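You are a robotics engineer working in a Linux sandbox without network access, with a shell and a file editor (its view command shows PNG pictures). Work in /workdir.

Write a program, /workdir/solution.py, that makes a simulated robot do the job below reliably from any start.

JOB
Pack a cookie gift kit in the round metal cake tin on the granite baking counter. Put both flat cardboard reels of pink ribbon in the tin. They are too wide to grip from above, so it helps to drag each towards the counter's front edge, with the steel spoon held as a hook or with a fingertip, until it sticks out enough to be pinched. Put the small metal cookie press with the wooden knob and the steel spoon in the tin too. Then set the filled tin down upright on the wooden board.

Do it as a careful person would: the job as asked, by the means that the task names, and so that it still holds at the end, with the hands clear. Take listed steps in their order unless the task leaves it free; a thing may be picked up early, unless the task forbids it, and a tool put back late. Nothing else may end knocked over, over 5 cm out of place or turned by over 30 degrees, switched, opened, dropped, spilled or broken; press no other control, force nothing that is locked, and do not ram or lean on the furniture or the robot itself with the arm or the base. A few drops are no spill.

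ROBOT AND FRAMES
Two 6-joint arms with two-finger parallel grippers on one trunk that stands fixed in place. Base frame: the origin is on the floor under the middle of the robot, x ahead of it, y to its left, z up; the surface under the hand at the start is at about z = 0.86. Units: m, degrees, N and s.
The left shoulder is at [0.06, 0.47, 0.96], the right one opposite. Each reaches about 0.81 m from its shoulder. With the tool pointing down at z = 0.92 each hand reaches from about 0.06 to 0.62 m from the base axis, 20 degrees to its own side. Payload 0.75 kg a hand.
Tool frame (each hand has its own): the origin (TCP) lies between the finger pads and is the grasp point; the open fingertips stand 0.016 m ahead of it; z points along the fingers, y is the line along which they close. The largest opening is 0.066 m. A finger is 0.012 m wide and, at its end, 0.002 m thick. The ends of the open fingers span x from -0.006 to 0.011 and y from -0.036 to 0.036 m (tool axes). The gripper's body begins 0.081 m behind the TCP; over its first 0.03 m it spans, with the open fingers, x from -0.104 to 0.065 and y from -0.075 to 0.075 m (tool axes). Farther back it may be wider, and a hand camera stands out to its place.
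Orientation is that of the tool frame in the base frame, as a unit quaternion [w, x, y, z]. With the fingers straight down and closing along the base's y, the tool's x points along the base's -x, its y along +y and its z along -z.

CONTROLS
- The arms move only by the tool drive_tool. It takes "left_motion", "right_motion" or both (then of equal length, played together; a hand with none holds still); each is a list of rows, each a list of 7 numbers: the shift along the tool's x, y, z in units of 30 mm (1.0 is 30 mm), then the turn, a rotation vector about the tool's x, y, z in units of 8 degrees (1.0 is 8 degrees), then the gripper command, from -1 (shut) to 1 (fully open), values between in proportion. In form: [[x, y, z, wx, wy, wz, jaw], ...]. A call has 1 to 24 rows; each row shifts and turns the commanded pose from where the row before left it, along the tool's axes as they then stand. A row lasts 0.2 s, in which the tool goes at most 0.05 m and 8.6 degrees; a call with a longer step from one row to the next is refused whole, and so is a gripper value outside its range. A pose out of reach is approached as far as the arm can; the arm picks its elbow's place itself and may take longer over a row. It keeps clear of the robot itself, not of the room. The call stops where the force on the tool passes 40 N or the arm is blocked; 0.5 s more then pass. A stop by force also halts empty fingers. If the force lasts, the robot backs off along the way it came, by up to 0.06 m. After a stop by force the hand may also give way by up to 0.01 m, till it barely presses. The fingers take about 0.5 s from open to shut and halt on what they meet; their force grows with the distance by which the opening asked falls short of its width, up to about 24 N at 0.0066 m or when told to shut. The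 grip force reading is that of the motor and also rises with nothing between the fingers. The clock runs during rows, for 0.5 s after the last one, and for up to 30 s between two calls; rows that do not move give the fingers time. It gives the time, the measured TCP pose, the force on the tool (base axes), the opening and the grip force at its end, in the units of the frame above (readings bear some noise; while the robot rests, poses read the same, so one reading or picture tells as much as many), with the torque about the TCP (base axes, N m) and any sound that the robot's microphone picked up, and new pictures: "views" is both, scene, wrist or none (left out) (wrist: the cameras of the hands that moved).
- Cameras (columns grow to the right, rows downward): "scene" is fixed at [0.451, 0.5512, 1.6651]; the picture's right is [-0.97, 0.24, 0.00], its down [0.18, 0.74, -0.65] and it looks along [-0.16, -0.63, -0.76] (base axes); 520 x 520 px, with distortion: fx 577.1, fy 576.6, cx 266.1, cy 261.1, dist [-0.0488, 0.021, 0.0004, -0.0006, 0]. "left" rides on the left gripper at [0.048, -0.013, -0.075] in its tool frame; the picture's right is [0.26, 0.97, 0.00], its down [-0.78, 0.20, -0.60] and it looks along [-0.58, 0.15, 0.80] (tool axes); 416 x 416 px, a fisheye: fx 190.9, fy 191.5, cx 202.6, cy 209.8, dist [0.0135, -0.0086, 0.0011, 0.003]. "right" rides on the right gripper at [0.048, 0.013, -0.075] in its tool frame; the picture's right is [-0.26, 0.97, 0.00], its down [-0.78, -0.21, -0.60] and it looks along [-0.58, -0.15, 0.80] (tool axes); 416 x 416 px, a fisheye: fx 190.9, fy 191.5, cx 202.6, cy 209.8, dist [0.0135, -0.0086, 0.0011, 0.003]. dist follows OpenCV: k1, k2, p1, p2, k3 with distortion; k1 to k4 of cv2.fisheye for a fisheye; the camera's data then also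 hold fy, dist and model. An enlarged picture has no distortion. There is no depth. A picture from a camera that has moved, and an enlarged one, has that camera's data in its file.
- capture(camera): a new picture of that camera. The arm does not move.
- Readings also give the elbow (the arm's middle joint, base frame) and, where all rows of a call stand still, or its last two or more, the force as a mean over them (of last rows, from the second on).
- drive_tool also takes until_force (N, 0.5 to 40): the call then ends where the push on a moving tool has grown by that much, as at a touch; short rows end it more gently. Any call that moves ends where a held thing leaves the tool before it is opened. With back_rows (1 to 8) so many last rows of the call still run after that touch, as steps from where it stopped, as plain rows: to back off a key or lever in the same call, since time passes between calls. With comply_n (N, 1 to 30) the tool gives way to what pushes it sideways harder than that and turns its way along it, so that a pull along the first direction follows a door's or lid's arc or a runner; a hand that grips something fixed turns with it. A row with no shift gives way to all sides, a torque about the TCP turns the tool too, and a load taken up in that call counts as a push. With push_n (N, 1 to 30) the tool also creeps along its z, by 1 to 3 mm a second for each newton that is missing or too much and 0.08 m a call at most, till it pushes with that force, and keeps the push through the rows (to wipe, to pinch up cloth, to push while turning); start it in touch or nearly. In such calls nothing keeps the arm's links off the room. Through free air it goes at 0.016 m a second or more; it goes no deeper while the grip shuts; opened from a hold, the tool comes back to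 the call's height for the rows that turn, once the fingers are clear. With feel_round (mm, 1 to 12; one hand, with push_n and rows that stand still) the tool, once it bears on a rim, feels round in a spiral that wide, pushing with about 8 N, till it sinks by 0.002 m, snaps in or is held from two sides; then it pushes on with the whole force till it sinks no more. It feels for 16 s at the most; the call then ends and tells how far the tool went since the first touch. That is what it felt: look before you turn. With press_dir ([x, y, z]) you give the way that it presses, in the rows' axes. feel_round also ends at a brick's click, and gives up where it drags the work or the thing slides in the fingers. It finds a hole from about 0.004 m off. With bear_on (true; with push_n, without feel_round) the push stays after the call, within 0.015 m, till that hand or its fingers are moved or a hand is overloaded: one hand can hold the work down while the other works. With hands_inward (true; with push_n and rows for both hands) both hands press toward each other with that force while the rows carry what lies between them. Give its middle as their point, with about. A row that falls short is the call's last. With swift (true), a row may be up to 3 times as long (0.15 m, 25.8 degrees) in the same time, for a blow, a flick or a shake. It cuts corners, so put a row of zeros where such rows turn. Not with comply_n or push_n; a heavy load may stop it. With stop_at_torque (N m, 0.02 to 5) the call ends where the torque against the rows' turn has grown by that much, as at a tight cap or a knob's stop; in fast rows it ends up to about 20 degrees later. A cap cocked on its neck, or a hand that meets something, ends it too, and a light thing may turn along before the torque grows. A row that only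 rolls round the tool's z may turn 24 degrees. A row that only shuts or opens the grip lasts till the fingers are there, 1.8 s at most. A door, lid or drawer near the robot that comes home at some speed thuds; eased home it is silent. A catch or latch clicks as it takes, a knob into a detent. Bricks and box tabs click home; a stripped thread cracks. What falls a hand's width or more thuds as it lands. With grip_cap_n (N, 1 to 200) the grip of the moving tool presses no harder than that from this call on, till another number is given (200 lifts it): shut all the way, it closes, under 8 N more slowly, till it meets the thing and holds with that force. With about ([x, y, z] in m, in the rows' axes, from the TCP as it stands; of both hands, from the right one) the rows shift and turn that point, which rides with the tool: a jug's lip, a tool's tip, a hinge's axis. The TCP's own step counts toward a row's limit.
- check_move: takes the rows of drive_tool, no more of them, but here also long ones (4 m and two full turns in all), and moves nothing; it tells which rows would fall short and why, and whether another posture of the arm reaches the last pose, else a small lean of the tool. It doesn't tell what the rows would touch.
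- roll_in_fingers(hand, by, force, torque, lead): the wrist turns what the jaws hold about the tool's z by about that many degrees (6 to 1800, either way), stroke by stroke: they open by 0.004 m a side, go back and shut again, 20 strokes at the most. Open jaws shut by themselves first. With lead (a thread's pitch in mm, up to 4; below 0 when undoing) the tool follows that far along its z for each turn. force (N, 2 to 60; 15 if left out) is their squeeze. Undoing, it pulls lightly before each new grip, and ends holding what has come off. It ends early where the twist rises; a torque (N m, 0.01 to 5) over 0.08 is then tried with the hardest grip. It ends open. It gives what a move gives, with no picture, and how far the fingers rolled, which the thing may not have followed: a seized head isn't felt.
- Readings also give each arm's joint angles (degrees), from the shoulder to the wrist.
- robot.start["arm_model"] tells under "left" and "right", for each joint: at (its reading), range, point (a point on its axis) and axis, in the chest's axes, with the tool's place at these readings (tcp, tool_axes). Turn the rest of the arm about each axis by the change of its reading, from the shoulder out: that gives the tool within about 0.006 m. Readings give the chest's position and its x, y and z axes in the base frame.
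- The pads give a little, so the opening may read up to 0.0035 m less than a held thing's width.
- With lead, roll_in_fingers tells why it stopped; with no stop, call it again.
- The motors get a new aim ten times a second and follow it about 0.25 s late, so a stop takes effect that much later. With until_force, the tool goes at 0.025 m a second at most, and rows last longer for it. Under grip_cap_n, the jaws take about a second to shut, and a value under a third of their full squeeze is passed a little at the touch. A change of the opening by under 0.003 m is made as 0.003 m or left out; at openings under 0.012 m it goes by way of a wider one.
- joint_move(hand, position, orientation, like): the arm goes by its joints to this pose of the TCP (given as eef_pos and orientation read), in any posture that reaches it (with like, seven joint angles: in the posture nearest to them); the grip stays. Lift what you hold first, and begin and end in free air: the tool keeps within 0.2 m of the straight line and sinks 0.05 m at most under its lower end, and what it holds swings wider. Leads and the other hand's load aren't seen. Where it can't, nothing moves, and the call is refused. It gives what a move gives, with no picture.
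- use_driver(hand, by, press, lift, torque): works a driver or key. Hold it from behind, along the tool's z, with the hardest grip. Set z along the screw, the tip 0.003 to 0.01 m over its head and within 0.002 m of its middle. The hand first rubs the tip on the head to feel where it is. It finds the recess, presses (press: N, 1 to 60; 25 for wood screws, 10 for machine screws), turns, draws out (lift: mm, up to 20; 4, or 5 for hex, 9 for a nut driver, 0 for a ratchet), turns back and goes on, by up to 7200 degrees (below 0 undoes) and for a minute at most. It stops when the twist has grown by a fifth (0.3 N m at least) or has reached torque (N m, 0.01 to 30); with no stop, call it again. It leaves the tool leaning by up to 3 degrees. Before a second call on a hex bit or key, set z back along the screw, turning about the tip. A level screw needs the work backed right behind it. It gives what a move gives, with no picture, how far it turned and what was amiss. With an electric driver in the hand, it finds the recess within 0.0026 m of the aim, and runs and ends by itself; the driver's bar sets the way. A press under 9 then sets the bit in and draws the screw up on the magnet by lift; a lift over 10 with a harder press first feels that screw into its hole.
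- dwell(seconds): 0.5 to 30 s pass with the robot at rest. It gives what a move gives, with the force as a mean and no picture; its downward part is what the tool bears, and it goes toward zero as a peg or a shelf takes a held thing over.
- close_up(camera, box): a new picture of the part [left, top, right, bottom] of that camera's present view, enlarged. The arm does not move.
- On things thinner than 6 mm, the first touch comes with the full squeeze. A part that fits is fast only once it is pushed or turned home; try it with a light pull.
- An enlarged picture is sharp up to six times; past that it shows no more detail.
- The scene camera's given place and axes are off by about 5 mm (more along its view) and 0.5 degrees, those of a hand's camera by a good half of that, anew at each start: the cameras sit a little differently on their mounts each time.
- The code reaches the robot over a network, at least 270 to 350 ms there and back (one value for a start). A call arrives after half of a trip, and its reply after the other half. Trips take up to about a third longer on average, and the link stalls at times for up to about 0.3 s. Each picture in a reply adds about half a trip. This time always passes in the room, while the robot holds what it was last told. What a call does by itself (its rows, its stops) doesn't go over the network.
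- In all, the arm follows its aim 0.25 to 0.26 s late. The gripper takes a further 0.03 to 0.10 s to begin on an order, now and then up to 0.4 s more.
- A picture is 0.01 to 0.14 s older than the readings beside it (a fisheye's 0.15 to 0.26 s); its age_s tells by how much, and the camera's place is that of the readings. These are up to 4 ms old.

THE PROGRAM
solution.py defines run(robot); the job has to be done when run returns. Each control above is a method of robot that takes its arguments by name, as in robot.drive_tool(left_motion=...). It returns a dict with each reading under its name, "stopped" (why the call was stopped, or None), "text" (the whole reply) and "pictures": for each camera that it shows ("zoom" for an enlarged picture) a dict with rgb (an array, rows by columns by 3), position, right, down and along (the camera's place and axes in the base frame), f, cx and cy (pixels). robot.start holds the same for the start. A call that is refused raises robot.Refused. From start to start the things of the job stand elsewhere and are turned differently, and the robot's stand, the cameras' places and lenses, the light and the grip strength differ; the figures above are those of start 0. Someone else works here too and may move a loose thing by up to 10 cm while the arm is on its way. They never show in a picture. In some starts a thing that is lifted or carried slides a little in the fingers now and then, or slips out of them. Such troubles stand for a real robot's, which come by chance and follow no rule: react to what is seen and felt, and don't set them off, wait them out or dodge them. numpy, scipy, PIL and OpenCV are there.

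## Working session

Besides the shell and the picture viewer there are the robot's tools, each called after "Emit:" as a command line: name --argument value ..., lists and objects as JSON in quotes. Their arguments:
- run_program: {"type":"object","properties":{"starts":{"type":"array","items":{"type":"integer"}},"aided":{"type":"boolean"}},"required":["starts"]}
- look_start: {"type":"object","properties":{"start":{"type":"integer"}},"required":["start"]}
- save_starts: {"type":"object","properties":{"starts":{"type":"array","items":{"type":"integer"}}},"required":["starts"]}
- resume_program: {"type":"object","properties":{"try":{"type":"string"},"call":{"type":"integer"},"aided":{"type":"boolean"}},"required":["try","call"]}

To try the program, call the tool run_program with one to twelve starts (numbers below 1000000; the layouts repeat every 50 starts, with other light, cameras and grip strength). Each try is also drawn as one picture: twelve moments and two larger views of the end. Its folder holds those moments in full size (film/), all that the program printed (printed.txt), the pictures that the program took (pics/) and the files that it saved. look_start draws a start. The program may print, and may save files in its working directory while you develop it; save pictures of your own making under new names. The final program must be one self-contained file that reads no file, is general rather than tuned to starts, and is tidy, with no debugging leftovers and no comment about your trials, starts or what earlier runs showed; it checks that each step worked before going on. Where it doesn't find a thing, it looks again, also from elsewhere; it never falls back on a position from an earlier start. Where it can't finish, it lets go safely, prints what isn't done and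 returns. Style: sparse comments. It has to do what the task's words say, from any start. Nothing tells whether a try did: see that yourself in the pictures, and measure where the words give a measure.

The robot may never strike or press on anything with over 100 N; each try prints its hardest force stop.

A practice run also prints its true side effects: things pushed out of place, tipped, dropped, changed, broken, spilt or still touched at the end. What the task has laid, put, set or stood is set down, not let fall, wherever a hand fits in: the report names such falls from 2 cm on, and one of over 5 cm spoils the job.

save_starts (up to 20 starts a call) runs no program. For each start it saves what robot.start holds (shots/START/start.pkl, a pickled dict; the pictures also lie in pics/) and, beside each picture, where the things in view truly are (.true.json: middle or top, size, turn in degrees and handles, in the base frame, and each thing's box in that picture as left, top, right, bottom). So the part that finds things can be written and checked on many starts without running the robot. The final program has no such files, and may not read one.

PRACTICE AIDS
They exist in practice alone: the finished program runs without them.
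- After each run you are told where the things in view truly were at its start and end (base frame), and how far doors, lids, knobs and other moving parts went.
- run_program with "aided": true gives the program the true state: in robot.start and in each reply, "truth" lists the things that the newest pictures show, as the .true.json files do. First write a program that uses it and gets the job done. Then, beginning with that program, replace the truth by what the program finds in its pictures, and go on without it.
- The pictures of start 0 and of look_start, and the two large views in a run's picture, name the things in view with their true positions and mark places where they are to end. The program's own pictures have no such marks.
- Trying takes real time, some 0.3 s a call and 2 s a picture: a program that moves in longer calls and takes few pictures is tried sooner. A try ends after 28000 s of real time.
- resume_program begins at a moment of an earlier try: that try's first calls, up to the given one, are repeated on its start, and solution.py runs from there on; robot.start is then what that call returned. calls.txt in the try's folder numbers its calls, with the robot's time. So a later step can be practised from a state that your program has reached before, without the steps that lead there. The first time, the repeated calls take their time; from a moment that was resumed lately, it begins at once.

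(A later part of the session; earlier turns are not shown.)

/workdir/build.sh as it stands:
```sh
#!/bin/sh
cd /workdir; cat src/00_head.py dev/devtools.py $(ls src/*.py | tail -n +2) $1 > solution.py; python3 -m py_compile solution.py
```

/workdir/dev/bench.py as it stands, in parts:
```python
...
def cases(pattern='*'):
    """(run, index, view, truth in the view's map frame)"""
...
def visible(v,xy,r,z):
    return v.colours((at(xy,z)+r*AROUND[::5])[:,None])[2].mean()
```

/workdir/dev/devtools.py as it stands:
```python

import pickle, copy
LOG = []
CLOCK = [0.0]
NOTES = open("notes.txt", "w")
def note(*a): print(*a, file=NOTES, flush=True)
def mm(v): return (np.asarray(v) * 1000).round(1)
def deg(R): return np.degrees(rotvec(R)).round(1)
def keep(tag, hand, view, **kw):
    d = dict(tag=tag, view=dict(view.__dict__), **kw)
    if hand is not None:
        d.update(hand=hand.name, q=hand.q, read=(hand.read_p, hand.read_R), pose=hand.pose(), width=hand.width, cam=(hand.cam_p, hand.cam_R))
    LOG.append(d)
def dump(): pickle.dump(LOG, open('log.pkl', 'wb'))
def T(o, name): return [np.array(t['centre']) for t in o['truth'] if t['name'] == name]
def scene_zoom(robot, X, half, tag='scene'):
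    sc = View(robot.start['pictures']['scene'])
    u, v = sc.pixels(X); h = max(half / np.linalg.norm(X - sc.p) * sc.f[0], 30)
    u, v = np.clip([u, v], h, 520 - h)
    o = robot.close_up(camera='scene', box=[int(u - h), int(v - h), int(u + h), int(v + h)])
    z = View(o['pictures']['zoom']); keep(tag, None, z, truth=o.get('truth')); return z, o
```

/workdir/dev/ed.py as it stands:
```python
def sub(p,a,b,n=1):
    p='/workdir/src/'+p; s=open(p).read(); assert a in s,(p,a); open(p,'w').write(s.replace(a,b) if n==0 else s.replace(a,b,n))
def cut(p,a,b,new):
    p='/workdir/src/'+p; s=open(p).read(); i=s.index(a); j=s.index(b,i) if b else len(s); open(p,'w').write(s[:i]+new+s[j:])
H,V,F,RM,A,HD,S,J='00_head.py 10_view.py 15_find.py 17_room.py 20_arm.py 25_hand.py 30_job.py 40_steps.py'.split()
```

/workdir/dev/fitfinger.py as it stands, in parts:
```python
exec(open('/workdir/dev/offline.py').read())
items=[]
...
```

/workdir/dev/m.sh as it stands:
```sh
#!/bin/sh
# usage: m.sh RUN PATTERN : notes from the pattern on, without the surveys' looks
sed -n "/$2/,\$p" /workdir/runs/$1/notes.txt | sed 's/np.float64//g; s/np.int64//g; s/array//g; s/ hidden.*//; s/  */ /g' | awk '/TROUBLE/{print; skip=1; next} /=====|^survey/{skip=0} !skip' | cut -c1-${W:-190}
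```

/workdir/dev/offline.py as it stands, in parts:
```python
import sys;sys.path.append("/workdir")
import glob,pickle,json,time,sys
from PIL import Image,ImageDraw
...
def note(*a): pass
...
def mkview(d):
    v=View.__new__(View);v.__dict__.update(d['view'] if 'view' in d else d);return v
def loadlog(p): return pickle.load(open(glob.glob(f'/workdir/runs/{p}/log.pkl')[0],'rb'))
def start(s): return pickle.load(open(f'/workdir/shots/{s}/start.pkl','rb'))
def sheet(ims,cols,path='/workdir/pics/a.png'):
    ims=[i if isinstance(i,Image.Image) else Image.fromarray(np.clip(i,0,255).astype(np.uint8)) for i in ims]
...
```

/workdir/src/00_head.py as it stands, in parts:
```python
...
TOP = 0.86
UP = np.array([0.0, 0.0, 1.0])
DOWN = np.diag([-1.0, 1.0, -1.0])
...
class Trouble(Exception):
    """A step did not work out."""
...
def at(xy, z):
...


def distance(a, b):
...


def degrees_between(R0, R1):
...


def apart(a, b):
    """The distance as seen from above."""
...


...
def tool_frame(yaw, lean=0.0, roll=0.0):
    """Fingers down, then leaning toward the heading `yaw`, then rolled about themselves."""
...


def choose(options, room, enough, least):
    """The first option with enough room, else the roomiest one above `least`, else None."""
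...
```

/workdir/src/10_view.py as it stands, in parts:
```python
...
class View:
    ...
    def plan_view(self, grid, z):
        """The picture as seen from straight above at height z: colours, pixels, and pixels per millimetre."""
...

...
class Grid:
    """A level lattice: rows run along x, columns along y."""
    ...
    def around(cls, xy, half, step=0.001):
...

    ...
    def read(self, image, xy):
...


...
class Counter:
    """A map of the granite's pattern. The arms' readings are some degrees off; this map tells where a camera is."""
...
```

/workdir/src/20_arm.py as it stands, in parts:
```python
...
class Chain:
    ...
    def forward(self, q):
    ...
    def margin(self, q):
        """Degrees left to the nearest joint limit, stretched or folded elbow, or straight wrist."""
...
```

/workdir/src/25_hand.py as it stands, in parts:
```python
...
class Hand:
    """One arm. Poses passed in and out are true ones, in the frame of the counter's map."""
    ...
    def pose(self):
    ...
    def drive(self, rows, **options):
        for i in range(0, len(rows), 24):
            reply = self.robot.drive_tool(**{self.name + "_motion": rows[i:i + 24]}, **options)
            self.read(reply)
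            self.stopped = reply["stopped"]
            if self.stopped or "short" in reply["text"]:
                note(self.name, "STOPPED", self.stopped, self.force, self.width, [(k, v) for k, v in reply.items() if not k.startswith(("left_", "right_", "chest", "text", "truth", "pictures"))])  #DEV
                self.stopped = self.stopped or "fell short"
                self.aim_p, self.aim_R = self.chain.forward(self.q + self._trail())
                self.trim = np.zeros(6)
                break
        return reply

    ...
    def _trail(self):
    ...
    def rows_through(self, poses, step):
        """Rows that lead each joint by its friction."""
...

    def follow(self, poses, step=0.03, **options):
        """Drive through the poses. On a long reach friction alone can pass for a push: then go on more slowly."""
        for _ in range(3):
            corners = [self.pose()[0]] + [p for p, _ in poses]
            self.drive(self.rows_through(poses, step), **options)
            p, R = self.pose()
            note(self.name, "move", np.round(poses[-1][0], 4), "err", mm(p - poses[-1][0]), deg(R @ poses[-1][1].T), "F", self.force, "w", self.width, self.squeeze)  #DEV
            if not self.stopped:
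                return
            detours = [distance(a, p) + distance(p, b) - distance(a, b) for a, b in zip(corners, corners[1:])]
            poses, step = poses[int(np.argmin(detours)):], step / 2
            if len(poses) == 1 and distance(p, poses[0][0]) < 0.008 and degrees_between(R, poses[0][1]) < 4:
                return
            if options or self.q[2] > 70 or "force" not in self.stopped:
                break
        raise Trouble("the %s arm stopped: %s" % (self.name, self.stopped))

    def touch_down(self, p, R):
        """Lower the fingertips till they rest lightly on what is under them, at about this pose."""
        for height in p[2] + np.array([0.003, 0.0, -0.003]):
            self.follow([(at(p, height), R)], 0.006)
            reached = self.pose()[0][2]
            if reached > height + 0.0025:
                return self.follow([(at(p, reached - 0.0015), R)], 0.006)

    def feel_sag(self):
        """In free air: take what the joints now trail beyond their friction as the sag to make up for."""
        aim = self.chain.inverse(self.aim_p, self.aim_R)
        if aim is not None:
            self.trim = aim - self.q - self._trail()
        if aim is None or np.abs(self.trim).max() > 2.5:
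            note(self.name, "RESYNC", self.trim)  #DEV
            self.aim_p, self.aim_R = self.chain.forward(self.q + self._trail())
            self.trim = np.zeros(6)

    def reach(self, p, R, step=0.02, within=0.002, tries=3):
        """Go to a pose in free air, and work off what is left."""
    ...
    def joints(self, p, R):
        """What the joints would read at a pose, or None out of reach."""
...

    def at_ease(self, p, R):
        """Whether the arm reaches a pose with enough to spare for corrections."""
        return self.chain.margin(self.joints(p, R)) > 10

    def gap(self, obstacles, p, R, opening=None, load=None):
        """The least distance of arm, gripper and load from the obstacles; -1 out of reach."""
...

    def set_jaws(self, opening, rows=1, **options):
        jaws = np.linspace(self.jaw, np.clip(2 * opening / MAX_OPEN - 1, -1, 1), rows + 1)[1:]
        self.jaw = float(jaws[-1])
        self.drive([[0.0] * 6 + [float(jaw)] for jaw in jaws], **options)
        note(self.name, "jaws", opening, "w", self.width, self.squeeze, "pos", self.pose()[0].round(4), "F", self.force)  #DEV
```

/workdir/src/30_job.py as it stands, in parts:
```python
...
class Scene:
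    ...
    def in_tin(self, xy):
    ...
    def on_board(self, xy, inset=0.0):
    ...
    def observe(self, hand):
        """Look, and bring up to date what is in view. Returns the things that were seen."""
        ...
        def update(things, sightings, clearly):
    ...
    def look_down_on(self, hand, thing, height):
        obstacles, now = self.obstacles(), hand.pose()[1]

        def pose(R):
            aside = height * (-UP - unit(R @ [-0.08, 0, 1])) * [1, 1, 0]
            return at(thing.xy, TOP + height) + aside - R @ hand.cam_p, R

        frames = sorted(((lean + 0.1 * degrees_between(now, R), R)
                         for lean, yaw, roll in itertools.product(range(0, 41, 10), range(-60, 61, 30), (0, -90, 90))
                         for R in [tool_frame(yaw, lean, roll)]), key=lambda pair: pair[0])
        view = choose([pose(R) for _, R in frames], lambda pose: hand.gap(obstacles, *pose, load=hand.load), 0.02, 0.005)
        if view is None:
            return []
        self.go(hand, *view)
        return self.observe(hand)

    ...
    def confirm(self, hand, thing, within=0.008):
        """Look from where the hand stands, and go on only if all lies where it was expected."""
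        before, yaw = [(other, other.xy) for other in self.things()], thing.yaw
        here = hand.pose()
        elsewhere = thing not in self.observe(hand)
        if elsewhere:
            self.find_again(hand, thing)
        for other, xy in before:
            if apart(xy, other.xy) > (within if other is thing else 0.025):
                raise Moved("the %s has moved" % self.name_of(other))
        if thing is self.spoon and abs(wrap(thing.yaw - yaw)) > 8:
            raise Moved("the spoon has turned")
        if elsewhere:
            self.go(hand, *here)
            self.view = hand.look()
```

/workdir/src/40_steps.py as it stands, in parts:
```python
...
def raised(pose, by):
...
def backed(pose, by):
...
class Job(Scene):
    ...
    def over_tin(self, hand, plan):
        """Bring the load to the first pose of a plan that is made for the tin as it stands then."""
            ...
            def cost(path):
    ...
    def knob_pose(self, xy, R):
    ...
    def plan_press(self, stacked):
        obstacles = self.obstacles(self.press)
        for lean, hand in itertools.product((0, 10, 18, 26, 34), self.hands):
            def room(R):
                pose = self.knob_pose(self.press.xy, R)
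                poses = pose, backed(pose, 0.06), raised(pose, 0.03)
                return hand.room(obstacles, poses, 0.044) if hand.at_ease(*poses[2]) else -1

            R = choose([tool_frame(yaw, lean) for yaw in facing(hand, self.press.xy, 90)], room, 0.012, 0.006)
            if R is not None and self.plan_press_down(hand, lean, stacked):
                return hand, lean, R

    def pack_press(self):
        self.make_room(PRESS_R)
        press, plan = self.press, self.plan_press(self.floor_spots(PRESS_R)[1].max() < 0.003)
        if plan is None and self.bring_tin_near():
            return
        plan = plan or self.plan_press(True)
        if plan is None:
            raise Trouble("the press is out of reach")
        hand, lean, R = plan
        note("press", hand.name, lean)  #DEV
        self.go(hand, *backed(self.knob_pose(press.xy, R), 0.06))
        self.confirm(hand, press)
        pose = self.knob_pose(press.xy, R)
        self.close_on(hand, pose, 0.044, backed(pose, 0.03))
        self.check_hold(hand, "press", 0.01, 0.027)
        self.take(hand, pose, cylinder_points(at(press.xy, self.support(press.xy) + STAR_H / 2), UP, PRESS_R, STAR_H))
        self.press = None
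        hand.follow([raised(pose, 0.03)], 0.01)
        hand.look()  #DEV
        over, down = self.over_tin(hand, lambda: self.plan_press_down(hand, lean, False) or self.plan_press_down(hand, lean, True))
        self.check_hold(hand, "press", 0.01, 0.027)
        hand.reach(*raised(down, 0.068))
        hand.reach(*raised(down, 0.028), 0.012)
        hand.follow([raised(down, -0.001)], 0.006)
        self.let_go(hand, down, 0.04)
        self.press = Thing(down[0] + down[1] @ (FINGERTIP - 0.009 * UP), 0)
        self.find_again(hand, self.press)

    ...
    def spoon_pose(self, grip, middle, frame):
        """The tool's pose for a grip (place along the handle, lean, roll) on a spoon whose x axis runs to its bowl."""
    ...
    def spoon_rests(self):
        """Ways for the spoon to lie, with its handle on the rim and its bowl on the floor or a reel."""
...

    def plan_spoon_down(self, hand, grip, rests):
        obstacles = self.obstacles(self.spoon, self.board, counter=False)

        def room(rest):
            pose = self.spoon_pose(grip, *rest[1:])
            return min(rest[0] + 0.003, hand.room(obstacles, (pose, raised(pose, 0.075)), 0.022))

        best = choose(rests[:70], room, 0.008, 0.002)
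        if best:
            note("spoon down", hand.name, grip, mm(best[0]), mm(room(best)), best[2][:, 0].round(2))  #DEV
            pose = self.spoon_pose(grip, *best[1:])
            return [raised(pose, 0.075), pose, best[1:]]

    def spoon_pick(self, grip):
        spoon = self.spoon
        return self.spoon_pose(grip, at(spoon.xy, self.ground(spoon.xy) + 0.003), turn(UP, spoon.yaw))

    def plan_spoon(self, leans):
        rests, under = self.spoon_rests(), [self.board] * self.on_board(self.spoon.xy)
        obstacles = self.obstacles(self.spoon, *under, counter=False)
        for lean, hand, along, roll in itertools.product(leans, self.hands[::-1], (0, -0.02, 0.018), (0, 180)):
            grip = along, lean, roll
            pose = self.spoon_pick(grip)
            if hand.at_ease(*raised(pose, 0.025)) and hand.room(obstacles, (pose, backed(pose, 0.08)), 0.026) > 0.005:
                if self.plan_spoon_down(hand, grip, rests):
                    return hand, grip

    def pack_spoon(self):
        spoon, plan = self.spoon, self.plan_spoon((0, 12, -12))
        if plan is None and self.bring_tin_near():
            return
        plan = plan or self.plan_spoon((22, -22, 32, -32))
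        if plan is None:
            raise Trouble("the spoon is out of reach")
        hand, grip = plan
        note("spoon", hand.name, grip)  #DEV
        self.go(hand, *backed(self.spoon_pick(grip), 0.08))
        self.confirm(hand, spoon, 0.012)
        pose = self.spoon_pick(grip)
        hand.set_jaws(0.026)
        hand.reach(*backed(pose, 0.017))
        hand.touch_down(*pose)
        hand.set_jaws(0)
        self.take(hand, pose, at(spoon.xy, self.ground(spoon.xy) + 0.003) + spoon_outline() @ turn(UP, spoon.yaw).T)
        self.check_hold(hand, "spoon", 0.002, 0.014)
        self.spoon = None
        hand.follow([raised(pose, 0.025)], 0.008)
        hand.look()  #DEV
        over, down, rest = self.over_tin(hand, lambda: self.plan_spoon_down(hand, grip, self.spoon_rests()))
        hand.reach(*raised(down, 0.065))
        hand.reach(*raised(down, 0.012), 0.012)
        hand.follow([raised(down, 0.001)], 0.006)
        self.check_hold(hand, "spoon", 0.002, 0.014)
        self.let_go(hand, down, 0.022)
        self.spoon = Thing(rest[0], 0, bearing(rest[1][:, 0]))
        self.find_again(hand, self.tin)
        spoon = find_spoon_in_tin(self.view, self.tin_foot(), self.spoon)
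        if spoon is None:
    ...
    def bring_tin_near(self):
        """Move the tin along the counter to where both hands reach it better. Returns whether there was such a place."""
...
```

```bash
cd /workdir && for r in runs/01[1-4]*; do awk -v r=$(basename $r) '/=====/{ph=$0} /STOPPED/{getline nx; sub(/\[\(.stopped.*/,"",$0); print r, ph, "|", substr($0,1,75), "|", substr(nx,1,110)}' $r/notes.txt; done | sed 's/=====//; s/stopped in row//; s/the force on the tool passed its limit at 40 N/FORCE/; s/  */ /g' | grep -v "014_start14" | cut -c1-220; grep -h "TROUBLE\|MOVED" runs/01[3-4]*/notes.txt | cut -c1-70 | sort | uniq -c | sort -rn
```

```text
011_start0 the spoon in the tin | right STOPPED 9 (right hand): the held thing left the tool; | right move [ 0.4952 -0.2115 0.9932] err [-64.7 110.8 -22.4] [ 4.4 7.8 23.6] F [-2.1 -2.6 -1.3] w 0.0 18.0
011_start2 the spoon in the tin | right STOPPED None [ 7. 10.6 0.3] 0.0083 | right move [0.3186 0.1251 0.901 ] err [ 1.8 -4.5 -19.6] [-1. 0.2 -0.6] F [ 7. 10.6 0.3] w 0.0083 3.6
011_start2 the spoon in the tin | right STOPPED 1 (right hand): the force on the tool changed | right move [0.3204 0.1206 0.8766] err [-0. 0.1 7.1] [ 0.3 -0.2 0.4] F [-2.4 -4.8 0.8] w 0.0083 3.7
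011_start2 the spoon in the tin | right STOPPED None [-1. 0. 0.5] 0.026 | right move [0.3204 0.1207 0.97 ] err [ -1.8 -1.7 -77.7] [-0.6 0.7 -0.2] F [-1. 0. 0.5] w 0.026 0.0
011_start2 the spoon in the tin | right STOPPED None [ 8.2 13.7 -1.1] 0.0437 | right move [0.3186 0.119 0.97 ] err [ -0.7 -2.7 -84.2] [-0.7 0.5 -0.2] F [ 8.2 13.7 -1.1] w 0.0437 0.1
011_start2 the spoon in the tin | right STOPPED None [-2.7 -4.3 -1.4] 0.0079 | right move [0.3198 0.1258 0.901 ] err [ 1.6 0.5 -18. ] [ 0.4 -0.4 -0.9] F [-2.7 -4.3 -1.4] w 0.0079 6.0
011_start2 the spoon in the tin | right STOPPED 2 (right hand): the held thing left the tool; | right move [0.3214 0.1263 0.8749] err [-1.4 0.6 14. ] [ 0.7 -0.1 0.5] F [ -8.8 -15.8 -1. ] w 0.0 22.5
011_start2 the spoon in the tin | right STOPPED None [ -7. -11. 1.3] 0.018 | right move [0.32 0.1269 0.97 ] err [ -0. -2.1 -77.6] [-0.7 0.2 -0.2] F [ -7. -11. 1.3] w 0.018 0.0
011_start2 the spoon in the tin | right STOPPED None [-5.1 -9.4 1.4] 0.0358 | right move [0.32 0.1248 0.97 ] err [ -0. -3.2 -89.9] [-1.5 0.6 -0.1] F [-5.1 -9.4 1.4] w 0.0358 0.2
011_start2 the spoon in the tin | right STOPPED None [-2.2 -4.2 -2. ] 0.0073 | right move [0.322 0.1257 0.901 ] err [ -0.9 0.4 -21.5] [ 0.1 -0.1 -1.1] F [-2.2 -4.2 -2. ] w 0.0073 19.7
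011_start2 the spoon in the tin | right STOPPED None [-0.1 0.8 -1.9] 0.0253 | right move [0.3209 0.1251 0.97 ] err [ -0.9 -2.6 -69. ] [ 0.2 -0. 0.3] F [-0.1 0.8 -1.9] w 0.0253 0.1
011_start2 the spoon in the tin | right STOPPED None [-0.6 0.9 -7. ] 0.0433 | right move [0.32 0.1226 0.97 ] err [ -1.1 -4. -68.9] [-1. 0.6 0.1] F [-0.6 0.9 -7. ] w 0.0433 0.0
011_start2 the spoon in the tin | right STOPPED None [ 0. 1.8 -6.8] 0.0613 | right move [0.3189 0.1185 0.97 ] err [ 1. -3.2 -68.2] [-0.7 0.4 -0.6] F [ 0. 1.8 -6.8] w 0.0613 0.1
011_start2 the spoon in the tin | right STOPPED None [-2.4 -3.6 -3.6] 0.066 | right move [0.3199 0.1153 0.97 ] err [ -0.1 -2.6 -54.9] [ 0.1 -0.3 0.1] F [-2.4 -3.6 -3.6] w 0.066 0.1
011_start2 the spoon in the tin | right STOPPED None [-4.3 -4.1 -4.1] 0.066 | right move [0.3198 0.1128 0.97 ] err [ 0.1 -3.7 -58.9] [-1.1 0.5 -0.3] F [-4.3 -4.1 -4.1] w 0.066 0.1
012_start2 the spoon in the tin | left STOPPED 3 (left hand): the held thing left the tool; th | left move [0.3091 0.149 0.9 ] err [ 0.2 -1.7 -0.6] [-0.3 -0.1 -0.1] F [0.1 0. 0.7] w 0.0 21.8
013_start10 the press in the tin | right STOPPED None [-8.8 -7.8 -1.4] 0.0 | right move [ 0.4824 -0.082 0.9619] err [ 3. 1.1 -5.5] [ 0.4 -0.1 -0.8] F [-8.8 -7.8 -1.4] w 0.0 25.4
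013_start11 the spoon in the tin | left STOPPED 1 (left hand): the force on the tool passed its | left move [ 0.3272 -0.0966 0.9798] err [ 0. 0. -4.6] [ 0.9 0. -0.4] F [-16.2 28.2 -7.5] w 0.0059 32.5
013_start11 the spoon in the tin | left STOPPED 1 (left hand): the force on the tool passed its | left move [ 0.3271 -0.0967 0.9798] err [-1. 1.2 -7.4] [ 0.8 0.1 -0.3] F [-9.9 18.7 -6.8] w 0.0059 32.3
013_start12 the spoon in the tin | left STOPPED 1 (left hand): the force on the tool passed its | left move [ 0.3197 -0.1019 0.9798] err [ 1.2 0.3 -2.2] [0.5 0.3 0.3] F [-18.1 28.5 -8.7] w 0.0061 19.4
013_start12 the spoon in the tin | left STOPPED 3 (left hand): the force on the tool passed its | left move [ 0.3199 -0.1021 0.9268] err [-1. -1.2 29.7] [0.6 0.4 0.2] F [-14. 22.6 -7.9] w 0.0061 20.1
013_start8 both reels in the tin | right STOPPED None [-1.7 12.5 -6.9] 0.022 | right move [ 0.4834 -0.1752 1.011 ] err [-299.1 -166.5 -67.2] [ 9.8 -33.9 -24.2] F [-1.7 12.5 -6.9] w 0.022
013_start9 the spoon in the tin | left STOPPED 1 (left hand): the force on the tool passed its | left jaws 0 w 0.0187 0.1 pos [0.2864 0.211 0.879 ] F [ 1.4 -0.7 -0.8]
013_start9 the spoon in the tin | left STOPPED 1 (left hand): the force on the tool passed its | left jaws 0 w 0.0221 0.1 pos [0.2855 0.2111 0.8792] F [ 3.6 -4.4 -1.7]
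014_start13 the spoon in the tin | left STOPPED 10 (left hand): the held thing left the tool; t | left move [ 0.4649 -0.0302 0.9896] err [-0.9 1.1 -3.4] [ 0.4 0.5 -0.7] F [ 13.9 -14.2 6.1] w 0.0 22.4
014_start15 both reels in the tin | right STOPPED 2 (right hand): the force on the tool passed i | right look 24 136 pos [ 0.5203 -0.2004 0.9887] surprise [-7.2 -3.7 7.3] [ 1. -1.3 -0.2] hidden [-12.5 -15.4
      7 TROUBLE the spoon is not in the fingers
      6 TROUBLE the spoon is out of reach
      6 MOVED the press has moved
      5 TROUBLE no room for a fingertip on the reel
      4 TROUBLE the board is not to be seen
      3 TROUBLE the left arm stopped: stopped in row 1 (left hand): the force 
      2 TROUBLE the spoon does not show in the tin
      2 TROUBLE the right arm stopped: fell short
      2 TROUBLE the left arm stopped: stopped in row 4 (left hand): the force 
      2 MOVED the spoon has moved
      1 TROUBLE the tin is not to be seen
      1 TROUBLE the left arm stopped: stopped in row 5 (left hand): the force 
      1 TROUBLE the left arm stopped: stopped in row 3 (left hand): the force 
      1 TROUBLE the board does not show under the tin
      1 MOVED the reel has moved
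```

```bash
cd /workdir && W=170 sh dev/m.sh 014_start13 "the spoon in the tin" | head -60; cat runs/014_start13/printed.txt
```

```text
===== the spoon in the tin
carry right (-140.10375735235792, 90, 0) [ 0.45 -0.03] 0
right move [ 0.4328 -0.1567 1.0182] err [-1.1 -0.8 -0.7] [ 0.4 -0.2 -0.5] F [-17.4 -13.2 -8.3] w 0.066 0.0
right look 31 134 pos [ 0.4327 -0.1566 1.0178] surprise [ 0.2 -0.1 0.1] [ 0. 0. -0.]
 seen tin [ 0.46 -0.1359] 0 0.42 gone 0.7
 seen reel [ 0.4601 -0.09 ] 0 0.32 gone 0.5
 seen reel [ 0.5031 -0.1521] 0 0.35 gone 0.8
 seen press [ 0.4314 -0.1704] 0 0.33 gone 0.7
right move [ 0.3952 -0.194 0.962 ] err [1.9 2.3 1.4] [-0.3 0.1 -0. ] F [15. 13.5 2.1] w 0.066 0.1
right look 32 161 pos [ 0.3965 -0.1921 0.9629] surprise [-0.1 0.7 0.1] [-0. -0. -0.]
 seen tin [ 0.4602 -0.1345] 0 0.12 gone 1.4
 seen reel [ 0.4603 -0.0894] 0 0.28 gone 0.6
 seen press [ 0.4314 -0.1695] 0 0.3 gone 0.9
right jaws 0.024 w 0.0239 0.1 pos [ 0.3963 -0.1925 0.9626] F [15.5 12.9 2.5]
right move [ 0.3952 -0.194 0.947 ] err [-1. 0.6 -0.6] [ 0.3 -0.1 0.3] F [2.6 2.1 5.3] w 0.0239 0.1
right move [ 0.3952 -0.194 0.902 ] err [1.3 0.1 1.4] [-0.1 0.2 0.1] F [2.1 2.3 5.8] w 0.0239 0.1
right jaws 0 w 0.0014 33.2 pos [ 0.3976 -0.1954 0.9023] F [ 1.5 -0.3 6.7]
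right move [ 0.3937 -0.1953 0.9259] err [-1.5 -1.1 -4.2] [-0.5 0.9 -0.5] F [15.4 11.3 -2.6] w 0.0007 33.3
right move [ 0.3937 -0.1953 0.9259] err [-0.5 0.2 -0.9] [-0.3 0.1 0.1] F [15.7 11. -3.1] w 0.0009 33.1
right look 33 129 pos [ 0.3931 -0.1955 0.9246] surprise [ 0. -0.4 -0.5] [-0.1 0.2 -0.1]
swing (10, 1, -0.001) 0.56
right move [ 0.3833 -0.0897 0.9258] err [1. 0.4 1. ] [ 0.3 -0.6 0.1] F [-11.7 -15.3 -6.2] w 0.0009 32.7
right move [ 0.3847 -0.0884 0.901 ] err [-0.1 1.4 1.2] [ 0.3 -0.5 -0.2] F [-14.3 -16.7 0.2] w 0.0012 33.6
right jaws 0.024 w 0.0242 0.1 pos [ 0.3848 -0.0872 0.8981] F [-0.7 -2. 3.1]
right move [ 0.3847 -0.0884 0.962 ] err [ 1.7 0.1 -6.6] [-0.3 0.2 -0.2] F [-1.3 -2. -8.1] w 0.0242 0.0
right jaws 0.066 w 0.066 0.1 pos [ 0.3867 -0.0878 0.9576] F [ 5.7 7.7 -3.9]
right move [ 0.431 -0.0768 1.0171] err [-0.3 1.6 -2.3] [ 0.1 0.2 -0.4] F [-17.3 -19.3 -8.5] w 0.066 0.1
right look 34 108 pos [ 0.431 -0.0746 1.0161] surprise [-0.7 0.5 0.5] [-0.1 -0.1 0.2]
 seen tin [ 0.4505 -0.035 ] 0 0.42 gone 5.0
 seen reel [ 0.4906 -0.056 ] 0 0.21 gone 5.7
 seen reel [0.455 0.0075] 0 0.24 gone 5.8
 seen press [ 0.42 -0.0666] 0 0.33 gone 2.7
===== the spoon in the tin
spoon down left (0.018, -12, 180) 13.1 14.3 [-0.49 0.85 -0.21]
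spoon left (0.018, -12, 180)
right move [ 0.1 -0.27 1.12] err [ 0.9 -2.4 0.1] [ 1.3 -1. 0.2] F [4.7 7.7 7. ] w 0.066 0.1
left move [0.2565 0.1875 0.9545] err [-2.7 -0.8 0.1] [-0. -0. 0.] F [-8.3 7.8 -0.8] w 0.066 0.1
left look 35 130 pos [0.2538 0.1858 0.9531] surprise [-0.6 -0.4 -1.3] [ 0.3 -0.2 -0.1]
 seen spoon [0.2523 0.1522] 85 1.99 gone 3.3
left jaws 0.026 w 0.026 0.0 pos [0.2549 0.1854 0.9535] F [-3.9 3.2 1.4]
left move [0.2542 0.1741 0.8929] err [3.3 1. 1.1] [-0.3 0.3 0.1] F [ 2.2 -0.3 5.7] w 0.026 0.0
left move [0.2542 0.1741 0.8929] err [-0.9 0.3 -1. ] [ 0.3 -0. -0.1] F [ 2. -1.1 5.3] w 0.026 0.0
left move [0.2539 0.1705 0.8793] err [-0.5 0.5 -0.1] [ 0.1 0.1 -0. ] F [ 2.1 -0.8 7.3] w 0.026 0.0
left move [0.2539 0.1705 0.8763] err [-0.2 0.4 2.7] [-0.1 -0.1 0. ] F [ 2.4 1.1 19.6] w 0.0255 0.0
left move [0.2539 0.1705 0.8775] err [-0.2 0.4 1.6] [-0.1 -0.1 0. ] F [ 2.5 0.6 13.9] w 0.0255 0.0
left jaws 0 w 0.0053 33.6 pos [0.2541 0.1705 0.8794] F [2.1 2.4 9.8]
left move [0.2539 0.1705 0.9013] err [-0.5 -0.2 1.4] [-0.2 -0.3 -0.2] F [ 0.7 0.2 -10.3] w 0.0053 32.6
left look 36 51 pos [0.2534 0.1706 0.9039] surprise [0.1 0.3 0.6] [-0.1 0.6 -0.3]
spoon down left (0.018, -12, 180) 13.1 14.3 [-0.49 0.85 -0.21]
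left move [ 0.4657 -0.0313 0.9923] err [-0.8 1.2 -2.6] [ 0.4 0.5 -0.1] F [-18.9 20. -6.8] w 0.0053 33.1
left look 37 79 pos [ 0.4671 -0.0305 0.9894] surprise [ 0.8 0.4 -0.9] [ 0.1 -0.3 0.3]
 seen press [ 0.4204 -0.0665] 0 0.22 gone 0.4
left move [ 0.3967 -0.0422 1.0221] err [ 2.6 -0.2 4. ] [-0.7 -0.5 0.5] F [-14.5 22.1 -9. ] w 0.0053 33.1
left look 38 100 pos [ 0.3991 -0.0423 1.028 ] surprise [0.2 0.3 1.5] [ 0. -0. 0.2]
 seen tin [ 0.4505 -0.0365] 0 0.09 gone 1.5
left STOPPED stopped in row 10 (left hand): the held thing left the tool; the commanded pose is now the measured one [ 13.9 -14.2 6.1] 0.0 [('stopped', 'stopped in row 10
left move [ 0.4649 -0.0302 0.9896] err [-0.9 1.1 -3.4] [ 0.4 0.5 -0.7] F [ 13.9 -14.2 6.1] w 0.0 22.4
left look 39 91 pos [ 0.4643 -0.0293 0.9841] surprise [ 0.4 -0.3 -1.6] [ 0. 0.1 -0.2]
left move [ 0.4657 -0.0313 0.9823] err [-1.3 1.1 2. ] [ 0.4 0.1 -0.4] F [ 22. -22.9 4.5] w 0.0 22.8
left move [ 0.4657 -0.0313 0.9823] err [-0.8 0.3 -0.5] [ 0. -0. -0.1] F [ 24.1 -25. 5.5] w 0.0 22.6
the spoon is not in the fingers
the spoon is out of reach
the spoon is out of reach
the spoon is out of reach
the spoon is out of reach
Not done: the spoon in the tin; the tin on the board
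```

```bash
cd /workdir && cat > dev/probe_stop.py <<'EOF'

def run(robot):
    counter = Counter()
    h = Hand(robot, "left", counter)
    A = np.array([0.33, 0.15, 1.06])
    for mode in ("trail", "measured"):
        for d in ([0, 0, -0.05], [0, 0, 0.05], [0.05, -0.05, 0], [-0.05, 0.05, 0]):
            h.reach(A, DOWN)
            h.drive(h.rows_through([(A + d, DOWN)], 0.01), until_force=0.6)
            st = h.stopped
            if st and mode == "measured":
                h.aim_p, h.aim_R = h.read_p, h.read_R
            h.trim = np.zeros(6)
            gone = h.pose()[0] - A
            h.follow([(A + [0, 0, 0.04], DOWN)], 0.02)
            h.follow([(A, DOWN)], 0.02)
            e = h.pose()[0] - A
            h.feel_sag()
            print(mode, d, bool(st), mm(gone), "err", mm(e), "trim", h.trim.round(2), st and st[-70:])
            h.drive(h.rows_through([(A + [0, 0, 0.04], DOWN)], 0.01), until_force=0.6)
            h.aim_p, h.aim_R = (h.read_p, h.read_R) if mode == "measured" else (h.aim_p, h.aim_R)
EOF
./build.sh dev/probe_stop.py
```

```text
(no output)
```

Emit:
run_program --starts '[0]' --aided true

```text
start 0: the program ran to its end; ended at 59 s after 46 calls; force stops 0; side effects: none; picture: runs/015_start0/film.png
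truly, at the start (base frame, m): ribbon reel middle [0.353, -0.025, 0.871], turned 112.0 degrees; round cake tin middle [0.516, -0.17, 0.89], turned -97.0 degrees; ribbon reel middle [0.334, -0.157, 0.871], turned -60.0 degrees; star cookie press middle [0.443, 0.02, 0.88], turned 90.0 degrees; table spoon middle [0.35, 0.07, 0.863], turned -180.0 degrees; wooden spice board middle [0.5, 0.16, 0.866], turned -180.0 degrees; dish of apricot glaze middle [0.42, -0.37, 0.873], turned 90.0 degrees; stand mixer bowl middle [0.54, 0.331, 0.954], turned -90.0 degrees; stand mixer tilt head middle [0.597, 0.35, 1.15], turned to -0.0 degrees (shut 0.0, open 55.0)
truly, at the end (base frame, m): ribbon reel middle [0.353, -0.025, 0.871], turned 112.0 degrees; round cake tin middle [0.516, -0.17, 0.89], turned -97.0 degrees; ribbon reel middle [0.334, -0.157, 0.871], turned -60.0 degrees; star cookie press middle [0.443, 0.02, 0.88], turned 90.0 degrees; table spoon middle [0.35, 0.07, 0.863], turned -180.0 degrees; wooden spice board middle [0.5, 0.16, 0.866], turned -180.0 degrees; stand mixer bowl middle [0.54, 0.331, 0.954], turned -90.0 degrees; stand mixer tilt head middle [0.597, 0.35, 1.15], turned to -0.0 degrees (shut 0.0, open 55.0); dish of apricot glaze middle [0.42, -0.37, 0.873], turned 90.0 degrees; stand mixer middle [0.587, 0.35, 0.977], turned -90.0 degrees; baking counter first drawer middle [0.458, 0.28, 0.716], slid to 0.0 (shut 0.0, open 0.38); stand mixer speed dial middle [0.69, 0.294, 1.01], turned to 0.0 degrees (shut 0.0, open 120.0); kitchen scale tare button middle [0.654, -0.025, 0.879], slid to -0.0 (shut 0.0, open 0.002)
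truly, parts that move: stand mixer tilt head turns from 0 (shut) to 55 (open) degrees: -0 at the start, -0 to -0 on the way, -0 at the end; stand mixer speed dial turns from 0 (shut) to 120 (open) degrees: 0 at the start, 0 to 0 on the way, 0 at the end; baking counter first drawer slides from 0 (shut) to 380 (open) mm: 0 at the start, 0 to 0 on the way, 0 at the end; kitchen scale tare button slides from 0 (shut) to 2 (open) mm: -0 at the start, -0 to -0 on the way, -0 at the end
trail [0, 0, -0.05] True [  0.6   0.  -16.8] err [ 0.1 -0.7 -1.5] trim [-0.07  0.16 -0.58  0.03  0.74 -0.03] ommanded pose now lies on the row's line, as far along as the tool got
trail [0, 0, 0.05] True [-0.7  0.7  1.8] err [ 0.3 -0.3  0.4] trim [ 0.13 -0.44  0.52 -0.27 -0.66 -0.03] ommanded pose now lies on the row's line, as far along as the tool got
trail [0.05, -0.05, 0] True [ 0.8 -0.2 -0.3] err [-1.   1.9  3.2] trim [ 0.03  0.76 -0.48  0.03  0.14 -0.13] ommanded pose now lies on the row's line, as far along as the tool got
trail [-0.05, 0.05, 0] True [-1.2  0.9 -2.4] err [ 3.3 -0.9 -6.5] trim [ 0.23 -1.44  0.72  0.13 -0.56  0.17] ommanded pose now lies on the row's line, as far along as the tool got
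measured [0, 0, -0.05] True [ 0.1 -1.  -3.2] err [-1.  -0.3 -1. ] trim [-0.07  0.56 -0.98 -0.07  1.04 -0.03] ommanded pose now lies on the row's line, as far along as the tool got
measured [0, 0, 0.05] True [-0.6  0.9  1.1] err [ 2.7 -1.3 -3.6] trim [ 0.13 -1.24  1.02  0.13 -0.76 -0.23] ommanded pose now lies on the row's line, as far along as the tool got
measured [0.05, -0.05, 0] True [0.3 0.3 0.6] err [ 0.2 -1.5 -0.1] trim [-0.07 -0.54  0.72 -0.17 -0.66 -0.33] ommanded pose now lies on the row's line, as far along as the tool got
measured [-0.05, 0.05, 0] True [-0.5  1.6  0.8] err [-1.2 -0.4 -2.4] trim [-0.07 -0.34  0.02 -0.27 -0.26  0.37] ommanded pose now lies on the row's line, as far along as the tool got
```

```bash
cd /workdir && python3 - <<'EOF'
exec(open('dev/ed.py').read())
sub(HD,'''                self.aim_p, self.aim_R = self.chain.forward(self.q + self._trail())
                self.trim = np.zeros(6)
                break''','''                self.aim_p, self.aim_R = self.chain.forward(self.q + self._trail() * ("measured" not in self.stopped))
                self.trim = np.zeros(6)
                break''')
cut(HD,'    def follow(self','    def feel_sag','''    def follow(self, poses, step=0.03, **options):
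        """Drive through the poses. On a long reach friction alone can pass for a push: go on while the arm gets on."""
        stalls = 0
        for _ in range(15):
            start = self.pose()
            corners = [start[0]] + [p for p, _ in poses]
            self.drive(self.rows_through(poses, step), **options)
            p, R = self.pose()
            note(self.name, "move", np.round(poses[-1][0], 4), "err", mm(p - poses[-1][0]), deg(R @ poses[-1][1].T), "F", self.force, "w", self.width, self.squeeze)  #DEV
            if not self.stopped:
                return
            if "left the tool" in self.stopped:
                raise Trouble("the %s hand has lost its load" % self.name)
            detours = [distance(a, p) + distance(p, b) - distance(a, b) for a, b in zip(corners, corners[1:])]
            poses, step = poses[int(np.argmin(detours)):], min(step, 0.015)
            if len(poses) == 1 and distance(p, poses[0][0]) < 0.008 and degrees_between(R, poses[0][1]) < 4:
                return
            stalls += distance(p, start[0]) < 0.003 and degrees_between(R, start[1]) < 2
            if options or stalls > 2 or self.q[2] > 70 or "force" not in self.stopped:
                break
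        raise Trouble("the %s arm stopped: %s" % (self.name, self.stopped))

    def touch_down(self, p, R):
        """Lower the fingertips till they rest on what is under them, at about this pose."""
        for depth in (-0.001, 0.002, 0.005, 0.008):
            self.follow([(p - depth * UP, R)], 0.006)
            if self.force[2] > 10 or self.pose()[0][2] < p[2] + 0.003:
                return

''')
sub(HD,'''    def at_ease(self, p, R):
        """Whether the arm reaches a pose with enough to spare for corrections."""
        return self.chain.margin(self.joints(p, R)) > 10''','''    def at_ease(self, p, R, spare=10):
        """Whether the arm reaches a pose with enough to spare for corrections."""
        return self.chain.margin(self.joints(p, R)) > spare''')
sub(HD,'''        self.drive([[0.0] * 6 + [float(jaw)] for jaw in jaws], **options)
''','''        for _ in range(3):
            self.drive([[0.0] * 6 + [float(jaw)] for jaw in jaws])
            if not self.stopped:
                break
            jaws = jaws[-1:]
''')
sub(HD,'def set_jaws(self, opening, rows=1, **options):','def set_jaws(self, opening, rows=1):')
sub(S,'''        frames = sorted(((lean + 0.1 * degrees_between(now, R), R)
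                         for lean, yaw, roll in itertools.product(range(0, 41, 10), range(-60, 61, 30), (0, -90, 90))
                         for R in [tool_frame(yaw, lean, roll)]), key=lambda pair: pair[0])
        view = choose([pose(R) for _, R in frames], lambda pose: hand.gap(obstacles, *pose, load=hand.load), 0.02, 0.005)
''','''        def cost(angles):
            R = tool_frame(*angles)
            return angles[1] + 0.1 * degrees_between(now, R) + 25 * (not hand.at_ease(*pose(R), 28))

        options = sorted(itertools.product(range(-60, 61, 30), range(0, 41, 10), (0, -90, 90)), key=cost)
        poses = [pose(tool_frame(*angles)) for angles in options]
        view = choose(poses, lambda pose: hand.gap(obstacles, *pose, load=hand.load), 0.02, 0.005)
''')
sub(S,'''        elsewhere = thing not in self.observe(hand)
        if elsewhere:
''','''        seen = self.observe(hand)
        if thing is self.tin:
            seen += [thing for other, xy in before if other in seen and self.in_tin(xy) and apart(xy, other.xy) < 0.005]
        elsewhere = thing not in seen
        if elsewhere:
''')
cut(J,'    def plan_spoon_down','    def spoon_pick','''    def plan_spoon_down(self, hand, grip, rests, spare):
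        obstacles = self.obstacles(self.spoon, self.board, counter=False)

        def room(rest):
            pose = self.spoon_pose(grip, *rest[1:])
            poses = pose, raised(pose, 0.075)
            return min(rest[0] + 0.003, hand.room(obstacles, poses, 0.022)) if hand.at_ease(*poses[1], spare) else -1

        best = choose(rests[:70], room, 0.008, 0.002)
        if best:
            note("spoon down", hand.name, grip, mm(best[0]), mm(room(best)), best[2][:, 0].round(2))  #DEV
            pose = self.spoon_pose(grip, *best[1:])
            return [raised(pose, 0.075), pose, best[1:]]

''')
cut(J,'    def plan_spoon(self','        if plan is None:\n            raise Trouble("the spoon is out','''    def plan_spoon(self, leans, spare):
        rests, under = self.spoon_rests(), [self.board] * self.on_board(self.spoon.xy)
        obstacles = self.obstacles(self.spoon, *under, counter=False)
        for lean, hand, along, roll in itertools.product(leans, self.hands[::-1], (0, -0.02, 0.018), (0, 180)):
            grip = along, lean, roll
            pose = self.spoon_pick(grip)
            if not hand.at_ease(*raised(pose, 0.025), spare):
                continue
            if hand.room(obstacles, (pose, backed(pose, 0.08)), 0.026) > 0.005 and self.plan_spoon_down(hand, grip, rests, spare):
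                return hand, grip, spare

    def pack_spoon(self):
        leans = 0, 12, -12, 22, -22, 32, -32
        spoon, plan = self.spoon, self.plan_spoon(leans[:5], 22)
        if plan is None and self.bring_tin_near():
            return
        plan = plan or self.plan_spoon(leans, 15) or self.plan_spoon(leans, 9)
''')
sub(J,'''        hand, grip = plan
        note("spoon", hand.name, grip)  #DEV''','''        hand, grip, spare = plan
        note("spoon", hand.name, grip, spare)  #DEV''')
sub(J,'''        over, down, rest = self.over_tin(hand, lambda: self.plan_spoon_down(hand, grip, self.spoon_rests()))
''','''        _, down, rest = self.over_tin(hand, lambda: self.plan_spoon_down(hand, grip, self.spoon_rests(), spare)
                                      or self.plan_spoon_down(hand, grip, self.spoon_rests(), 5))
''')
sub(J,'''        for lean, hand in itertools.product((0, 10, 18, 26, 34), self.hands):
            def room(R):
                pose = self.knob_pose(self.press.xy, R)
                poses = pose, backed(pose, 0.06), raised(pose, 0.03)
                return hand.room(obstacles, poses, 0.044) if hand.at_ease(*poses[2]) else -1
''','''        for (spare, lean), hand in itertools.product(((20, 0), (20, 10), (20, 18), (10, 18), (10, 26), (10, 34), (10, 10), (10, 0)), self.hands):
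            def room(R):
                pose = self.knob_pose(self.press.xy, R)
                poses = pose, backed(pose, 0.06), raised(pose, 0.03)
                return hand.room(obstacles, poses, 0.044) if hand.at_ease(*poses[2], spare) else -1
''')
s=open('dev/devtools.py').read()
s=s.replace('''    d = dict(tag=tag, view=dict(view.__dict__), **kw)
''','''    d = dict(tag=tag, view=dict(view.__dict__), **kw)
    for k in ("rgb", "usable"): d["view"][k] = cv2.imencode(".png", d["view"][k])[1].tobytes()
''')
open('dev/devtools.py','w').write(s)
s=open('dev/offline.py').read()
s=s.replace("v.__dict__.update(d['view'] if 'view' in d else d);return v","""v.__dict__.update(d['view'] if 'view' in d else d)
    for k in ('rgb','usable'):
        if isinstance(getattr(v,k),bytes): setattr(v,k,cv2.imdecode(np.frombuffer(getattr(v,k),np.uint8),-1))
    return v""")
open('dev/offline.py','w').write(s)
EOF
grep -n "set_jaws(.*=" src/*.py; grep -n "\['view'\]\['rgb'\]\|\"rgb\"\]" dev/*.py | head; ./build.sh; cat dev/bs.py | head -40; cat dev/br.py | head -30
```

```text
src/25_hand.py:338:    def set_jaws(self, opening, rows=1):
exec(open('/workdir/dev/bench.py').read())
import re
rows=[]
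for run,k,v,T in cases(sys.argv[1]):
    if not v.located: continue
    line=[l for l in open(f'/workdir/runs/{run}/notes.txt') if l.startswith('survey')][0]
    edge=np.poly1d([float(x) for x in re.search(r'\[(.*?)\]',line).group(1).split()])
    sp=T.get('spoon',[None])[0]; tin=T.get('tin',[None])[0]; pr=T.get('press',[None])[0]
    if sp is None or sp['z']>0.87: continue
    vis=v.colours((at(sp['xy'],TOP)+spoon_outline()@turn(UP,sp['yaw']).T)[:,None])[2].mean()
    if vis<0.5: continue
    f=find_spoon(v,edge,at(tin['xy'],TOP) if tin else np.array([2,2,TOP]),pr and Thing(pr['xy']))
    if f: rows.append((run,k,round(vis,2),round(f[0].sure,2),round(1000*apart(f[0].xy,sp['xy'])),round(wrap(f[0].yaw-sp["yaw"])),round(float(f[0].bowl),2)))
bad=[r for r in rows if r[4]>12 or abs(r[5])>8]
print(len(rows),'good sure',np.percentile([r[3] for r in rows if r not in bad],[5,25,50,75,95]).round(2))
print(sorted(bad,key=lambda r:-r[3])[:16])
print('bowl of good',np.percentile([r[6] for r in rows if r not in bad and r[3]>1.3],[1,5,10,25,50,75,95]).round(2))
print([r for r in rows if r not in bad and r[3]>1.3 and r[6]<0.1])
exec(open('/workdir/dev/bench.py').read())
if len(sys.argv)>2: exec(open(sys.argv[2]).read())
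R={'reel':[],'press':[]}
for run,k,v,T in cases(sys.argv[1]):
    tin=T.get('tin',[None])[0]
    level=lambda xy: (tin['z']-0.027) if tin and apart(xy,tin['xy'])<0.09 else TOP
    board=T.get('board',[None])[0]
    for name,f,r,h in (('reel',find_reels,REEL_R,REEL_H),('press',find_press,KNOB_R+0.01,PRESS_H)):
        found=[t for t in f(v,level) if not (tin and 0.065<apart(t.xy,tin['xy'])<0.11)]; tr=[x for x in T.get(name,[]) if x['tilt']%172<9 and x['z']<0.9]
        for x in tr:
            g=[t for t in found if apart(t.xy,x['xy'])<0.012]
            found=[t for t in found if t not in g]
            R[name].append((1,run[:3]+run[9:],k,round(g[0].sure,2) if g else 0,round(visible(v,x['xy'],r,TOP+h),2),round(sharpness(v,at(x['xy'],TOP+h)),2),bool(tin and apart(x['xy'],tin['xy'])<0.09)))
        for t in found: R[name].append((0,run[:3]+run[9:],k,round(t.sure,2),t.xy.round(2).tolist(),round(apart(t.xy,tin['xy']),3) if tin else None))
for name,rows in R.items():
    ok=[x for x in rows if x[0] and x[4]>0.9 and x[5]>0.4]
    print(name,len(ok),'sure',np.percentile([x[3] for x in ok],[2,10,25,50,90]),'missed',[x[1:3]+x[5:] for x in ok if x[3]==0][:14])
    print(' false',[x[1:] for x in sorted([x for x in rows if not x[0]],key=lambda x:-x[3])[:10]])
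```

```bash
cd /workdir && python3 - <<'EOF'
exec(open('dev/ed.py').read())
sub(J,'''        for (spare, lean), hand in itertools.product(((20, 0), (20, 10), (20, 18), (10, 18), (10, 26), (10, 34), (10, 10), (10, 0)), self.hands):
''','''        options = [(20, lean) for lean in (0, 10, 18)] + [(10, lean) for lean in (0, 10, 18, 26, 34)]
        for (spare, lean), hand in itertools.product(options, self.hands):
''')
EOF
cat dev/bench.py; cat > dev/bsi.py <<'EOF'
exec(open('/workdir/dev/bench.py').read())
ims=[]
for run,k,v,T in cases(sys.argv[1]):
    sp=T.get('spoon',[None])[0]; tin=T.get('tin',[None])[0]
    if not v.located or tin is None or sp is None: continue
    if apart(sp['xy'],tin['xy'])>0.09 or sp['z']>0.95: continue
    foot=at(tin['xy'],tin['z']-0.03)
    if visible(v,tin['xy'],0.09,TOP+0.06)<0.8: continue
    rgb,_,det=v.plan_view(Grid.around(foot,0.14),foot[2]+0.052)
    im=Image.fromarray(np.clip(rgb[::-1,::-1],0,255).astype(np.uint8)).resize((230,230)); ImageDraw.Draw(im).text((2,2),'%s %d'%(run,k),fill='yellow'); ims.append(im)
print(len(ims)); sheet(ims[::max(len(ims)//24,1)][:24],6)
EOF
python3 dev/bsi.py '01*'
```

```text
exec(open('/workdir/dev/offline.py').read())
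import os
def cases(pattern='*'):
    """(run, index, view, truth in the view's map frame)"""
    for f in sorted(glob.glob(f'/workdir/runs/{pattern}/log.pkl')):
        run=f.split('/')[-2]
        if int(run[:3])<6: continue
        L=pickle.load(open(f,'rb'))
        looks=[(k,d) for k,d in enumerate(L) if d['tag']=='look' and d.get('truth') and 'balance' in d['view']]
        if not looks: continue
        cache=f'/workdir/runs/{run}/frame.pkl'
        if not os.path.exists(cache):
            A,B=[],[]
            for k,d in looks:
                v=mkview(d)
                if not v.located: continue
                for name,found in (('reel',[t for t in find_reels(v,lambda xy:TOP) if t.sure>0.15]),('press',[t for t in find_press(v,lambda xy:TOP) if t.sure>0.18])):
                    for t in found:
                        for x in d['truth']:
                            if name in x['name'] and apart(x['centre'],t.xy)<0.025 and abs(x['centre'][2]-(0.871 if name=='reel' else 0.88))<0.002:
                                A.append(x['centre'][:2]); B.append(t.xy)
            A,B=np.array(A),np.array(B)
            if len(A)<3: continue
            a,b=A@[1,1j],B@[1,1j]
            s=1+((b-b.mean()-(a-a.mean()))*np.conj(a-a.mean())).sum()/((abs(a-a.mean())**2).sum()+0.003)
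            pickle.dump((s,b.mean()-s*a.mean()),open(cache,'wb'))
        s,o=pickle.load(open(cache,'rb'))
        known={}
        for k,d in looks:
            T={}
            for x in d['truth']:
                if 'centre' in x:
                    z=s*(x['centre'][0]+1j*x['centre'][1])+o
                    T.setdefault(x['name'].split()[-1],[]).append(dict(x,xy=np.array([z.real,z.imag]),z=x['centre'][2]))
            v=mkview(d)
            if run[:3]=="006": v.adapt()
            yield run,k,v,T
def visible(v,xy,r,z):
    return v.colours((at(xy,z)+r*AROUND[::5])[:,None])[2].mean()
40
```

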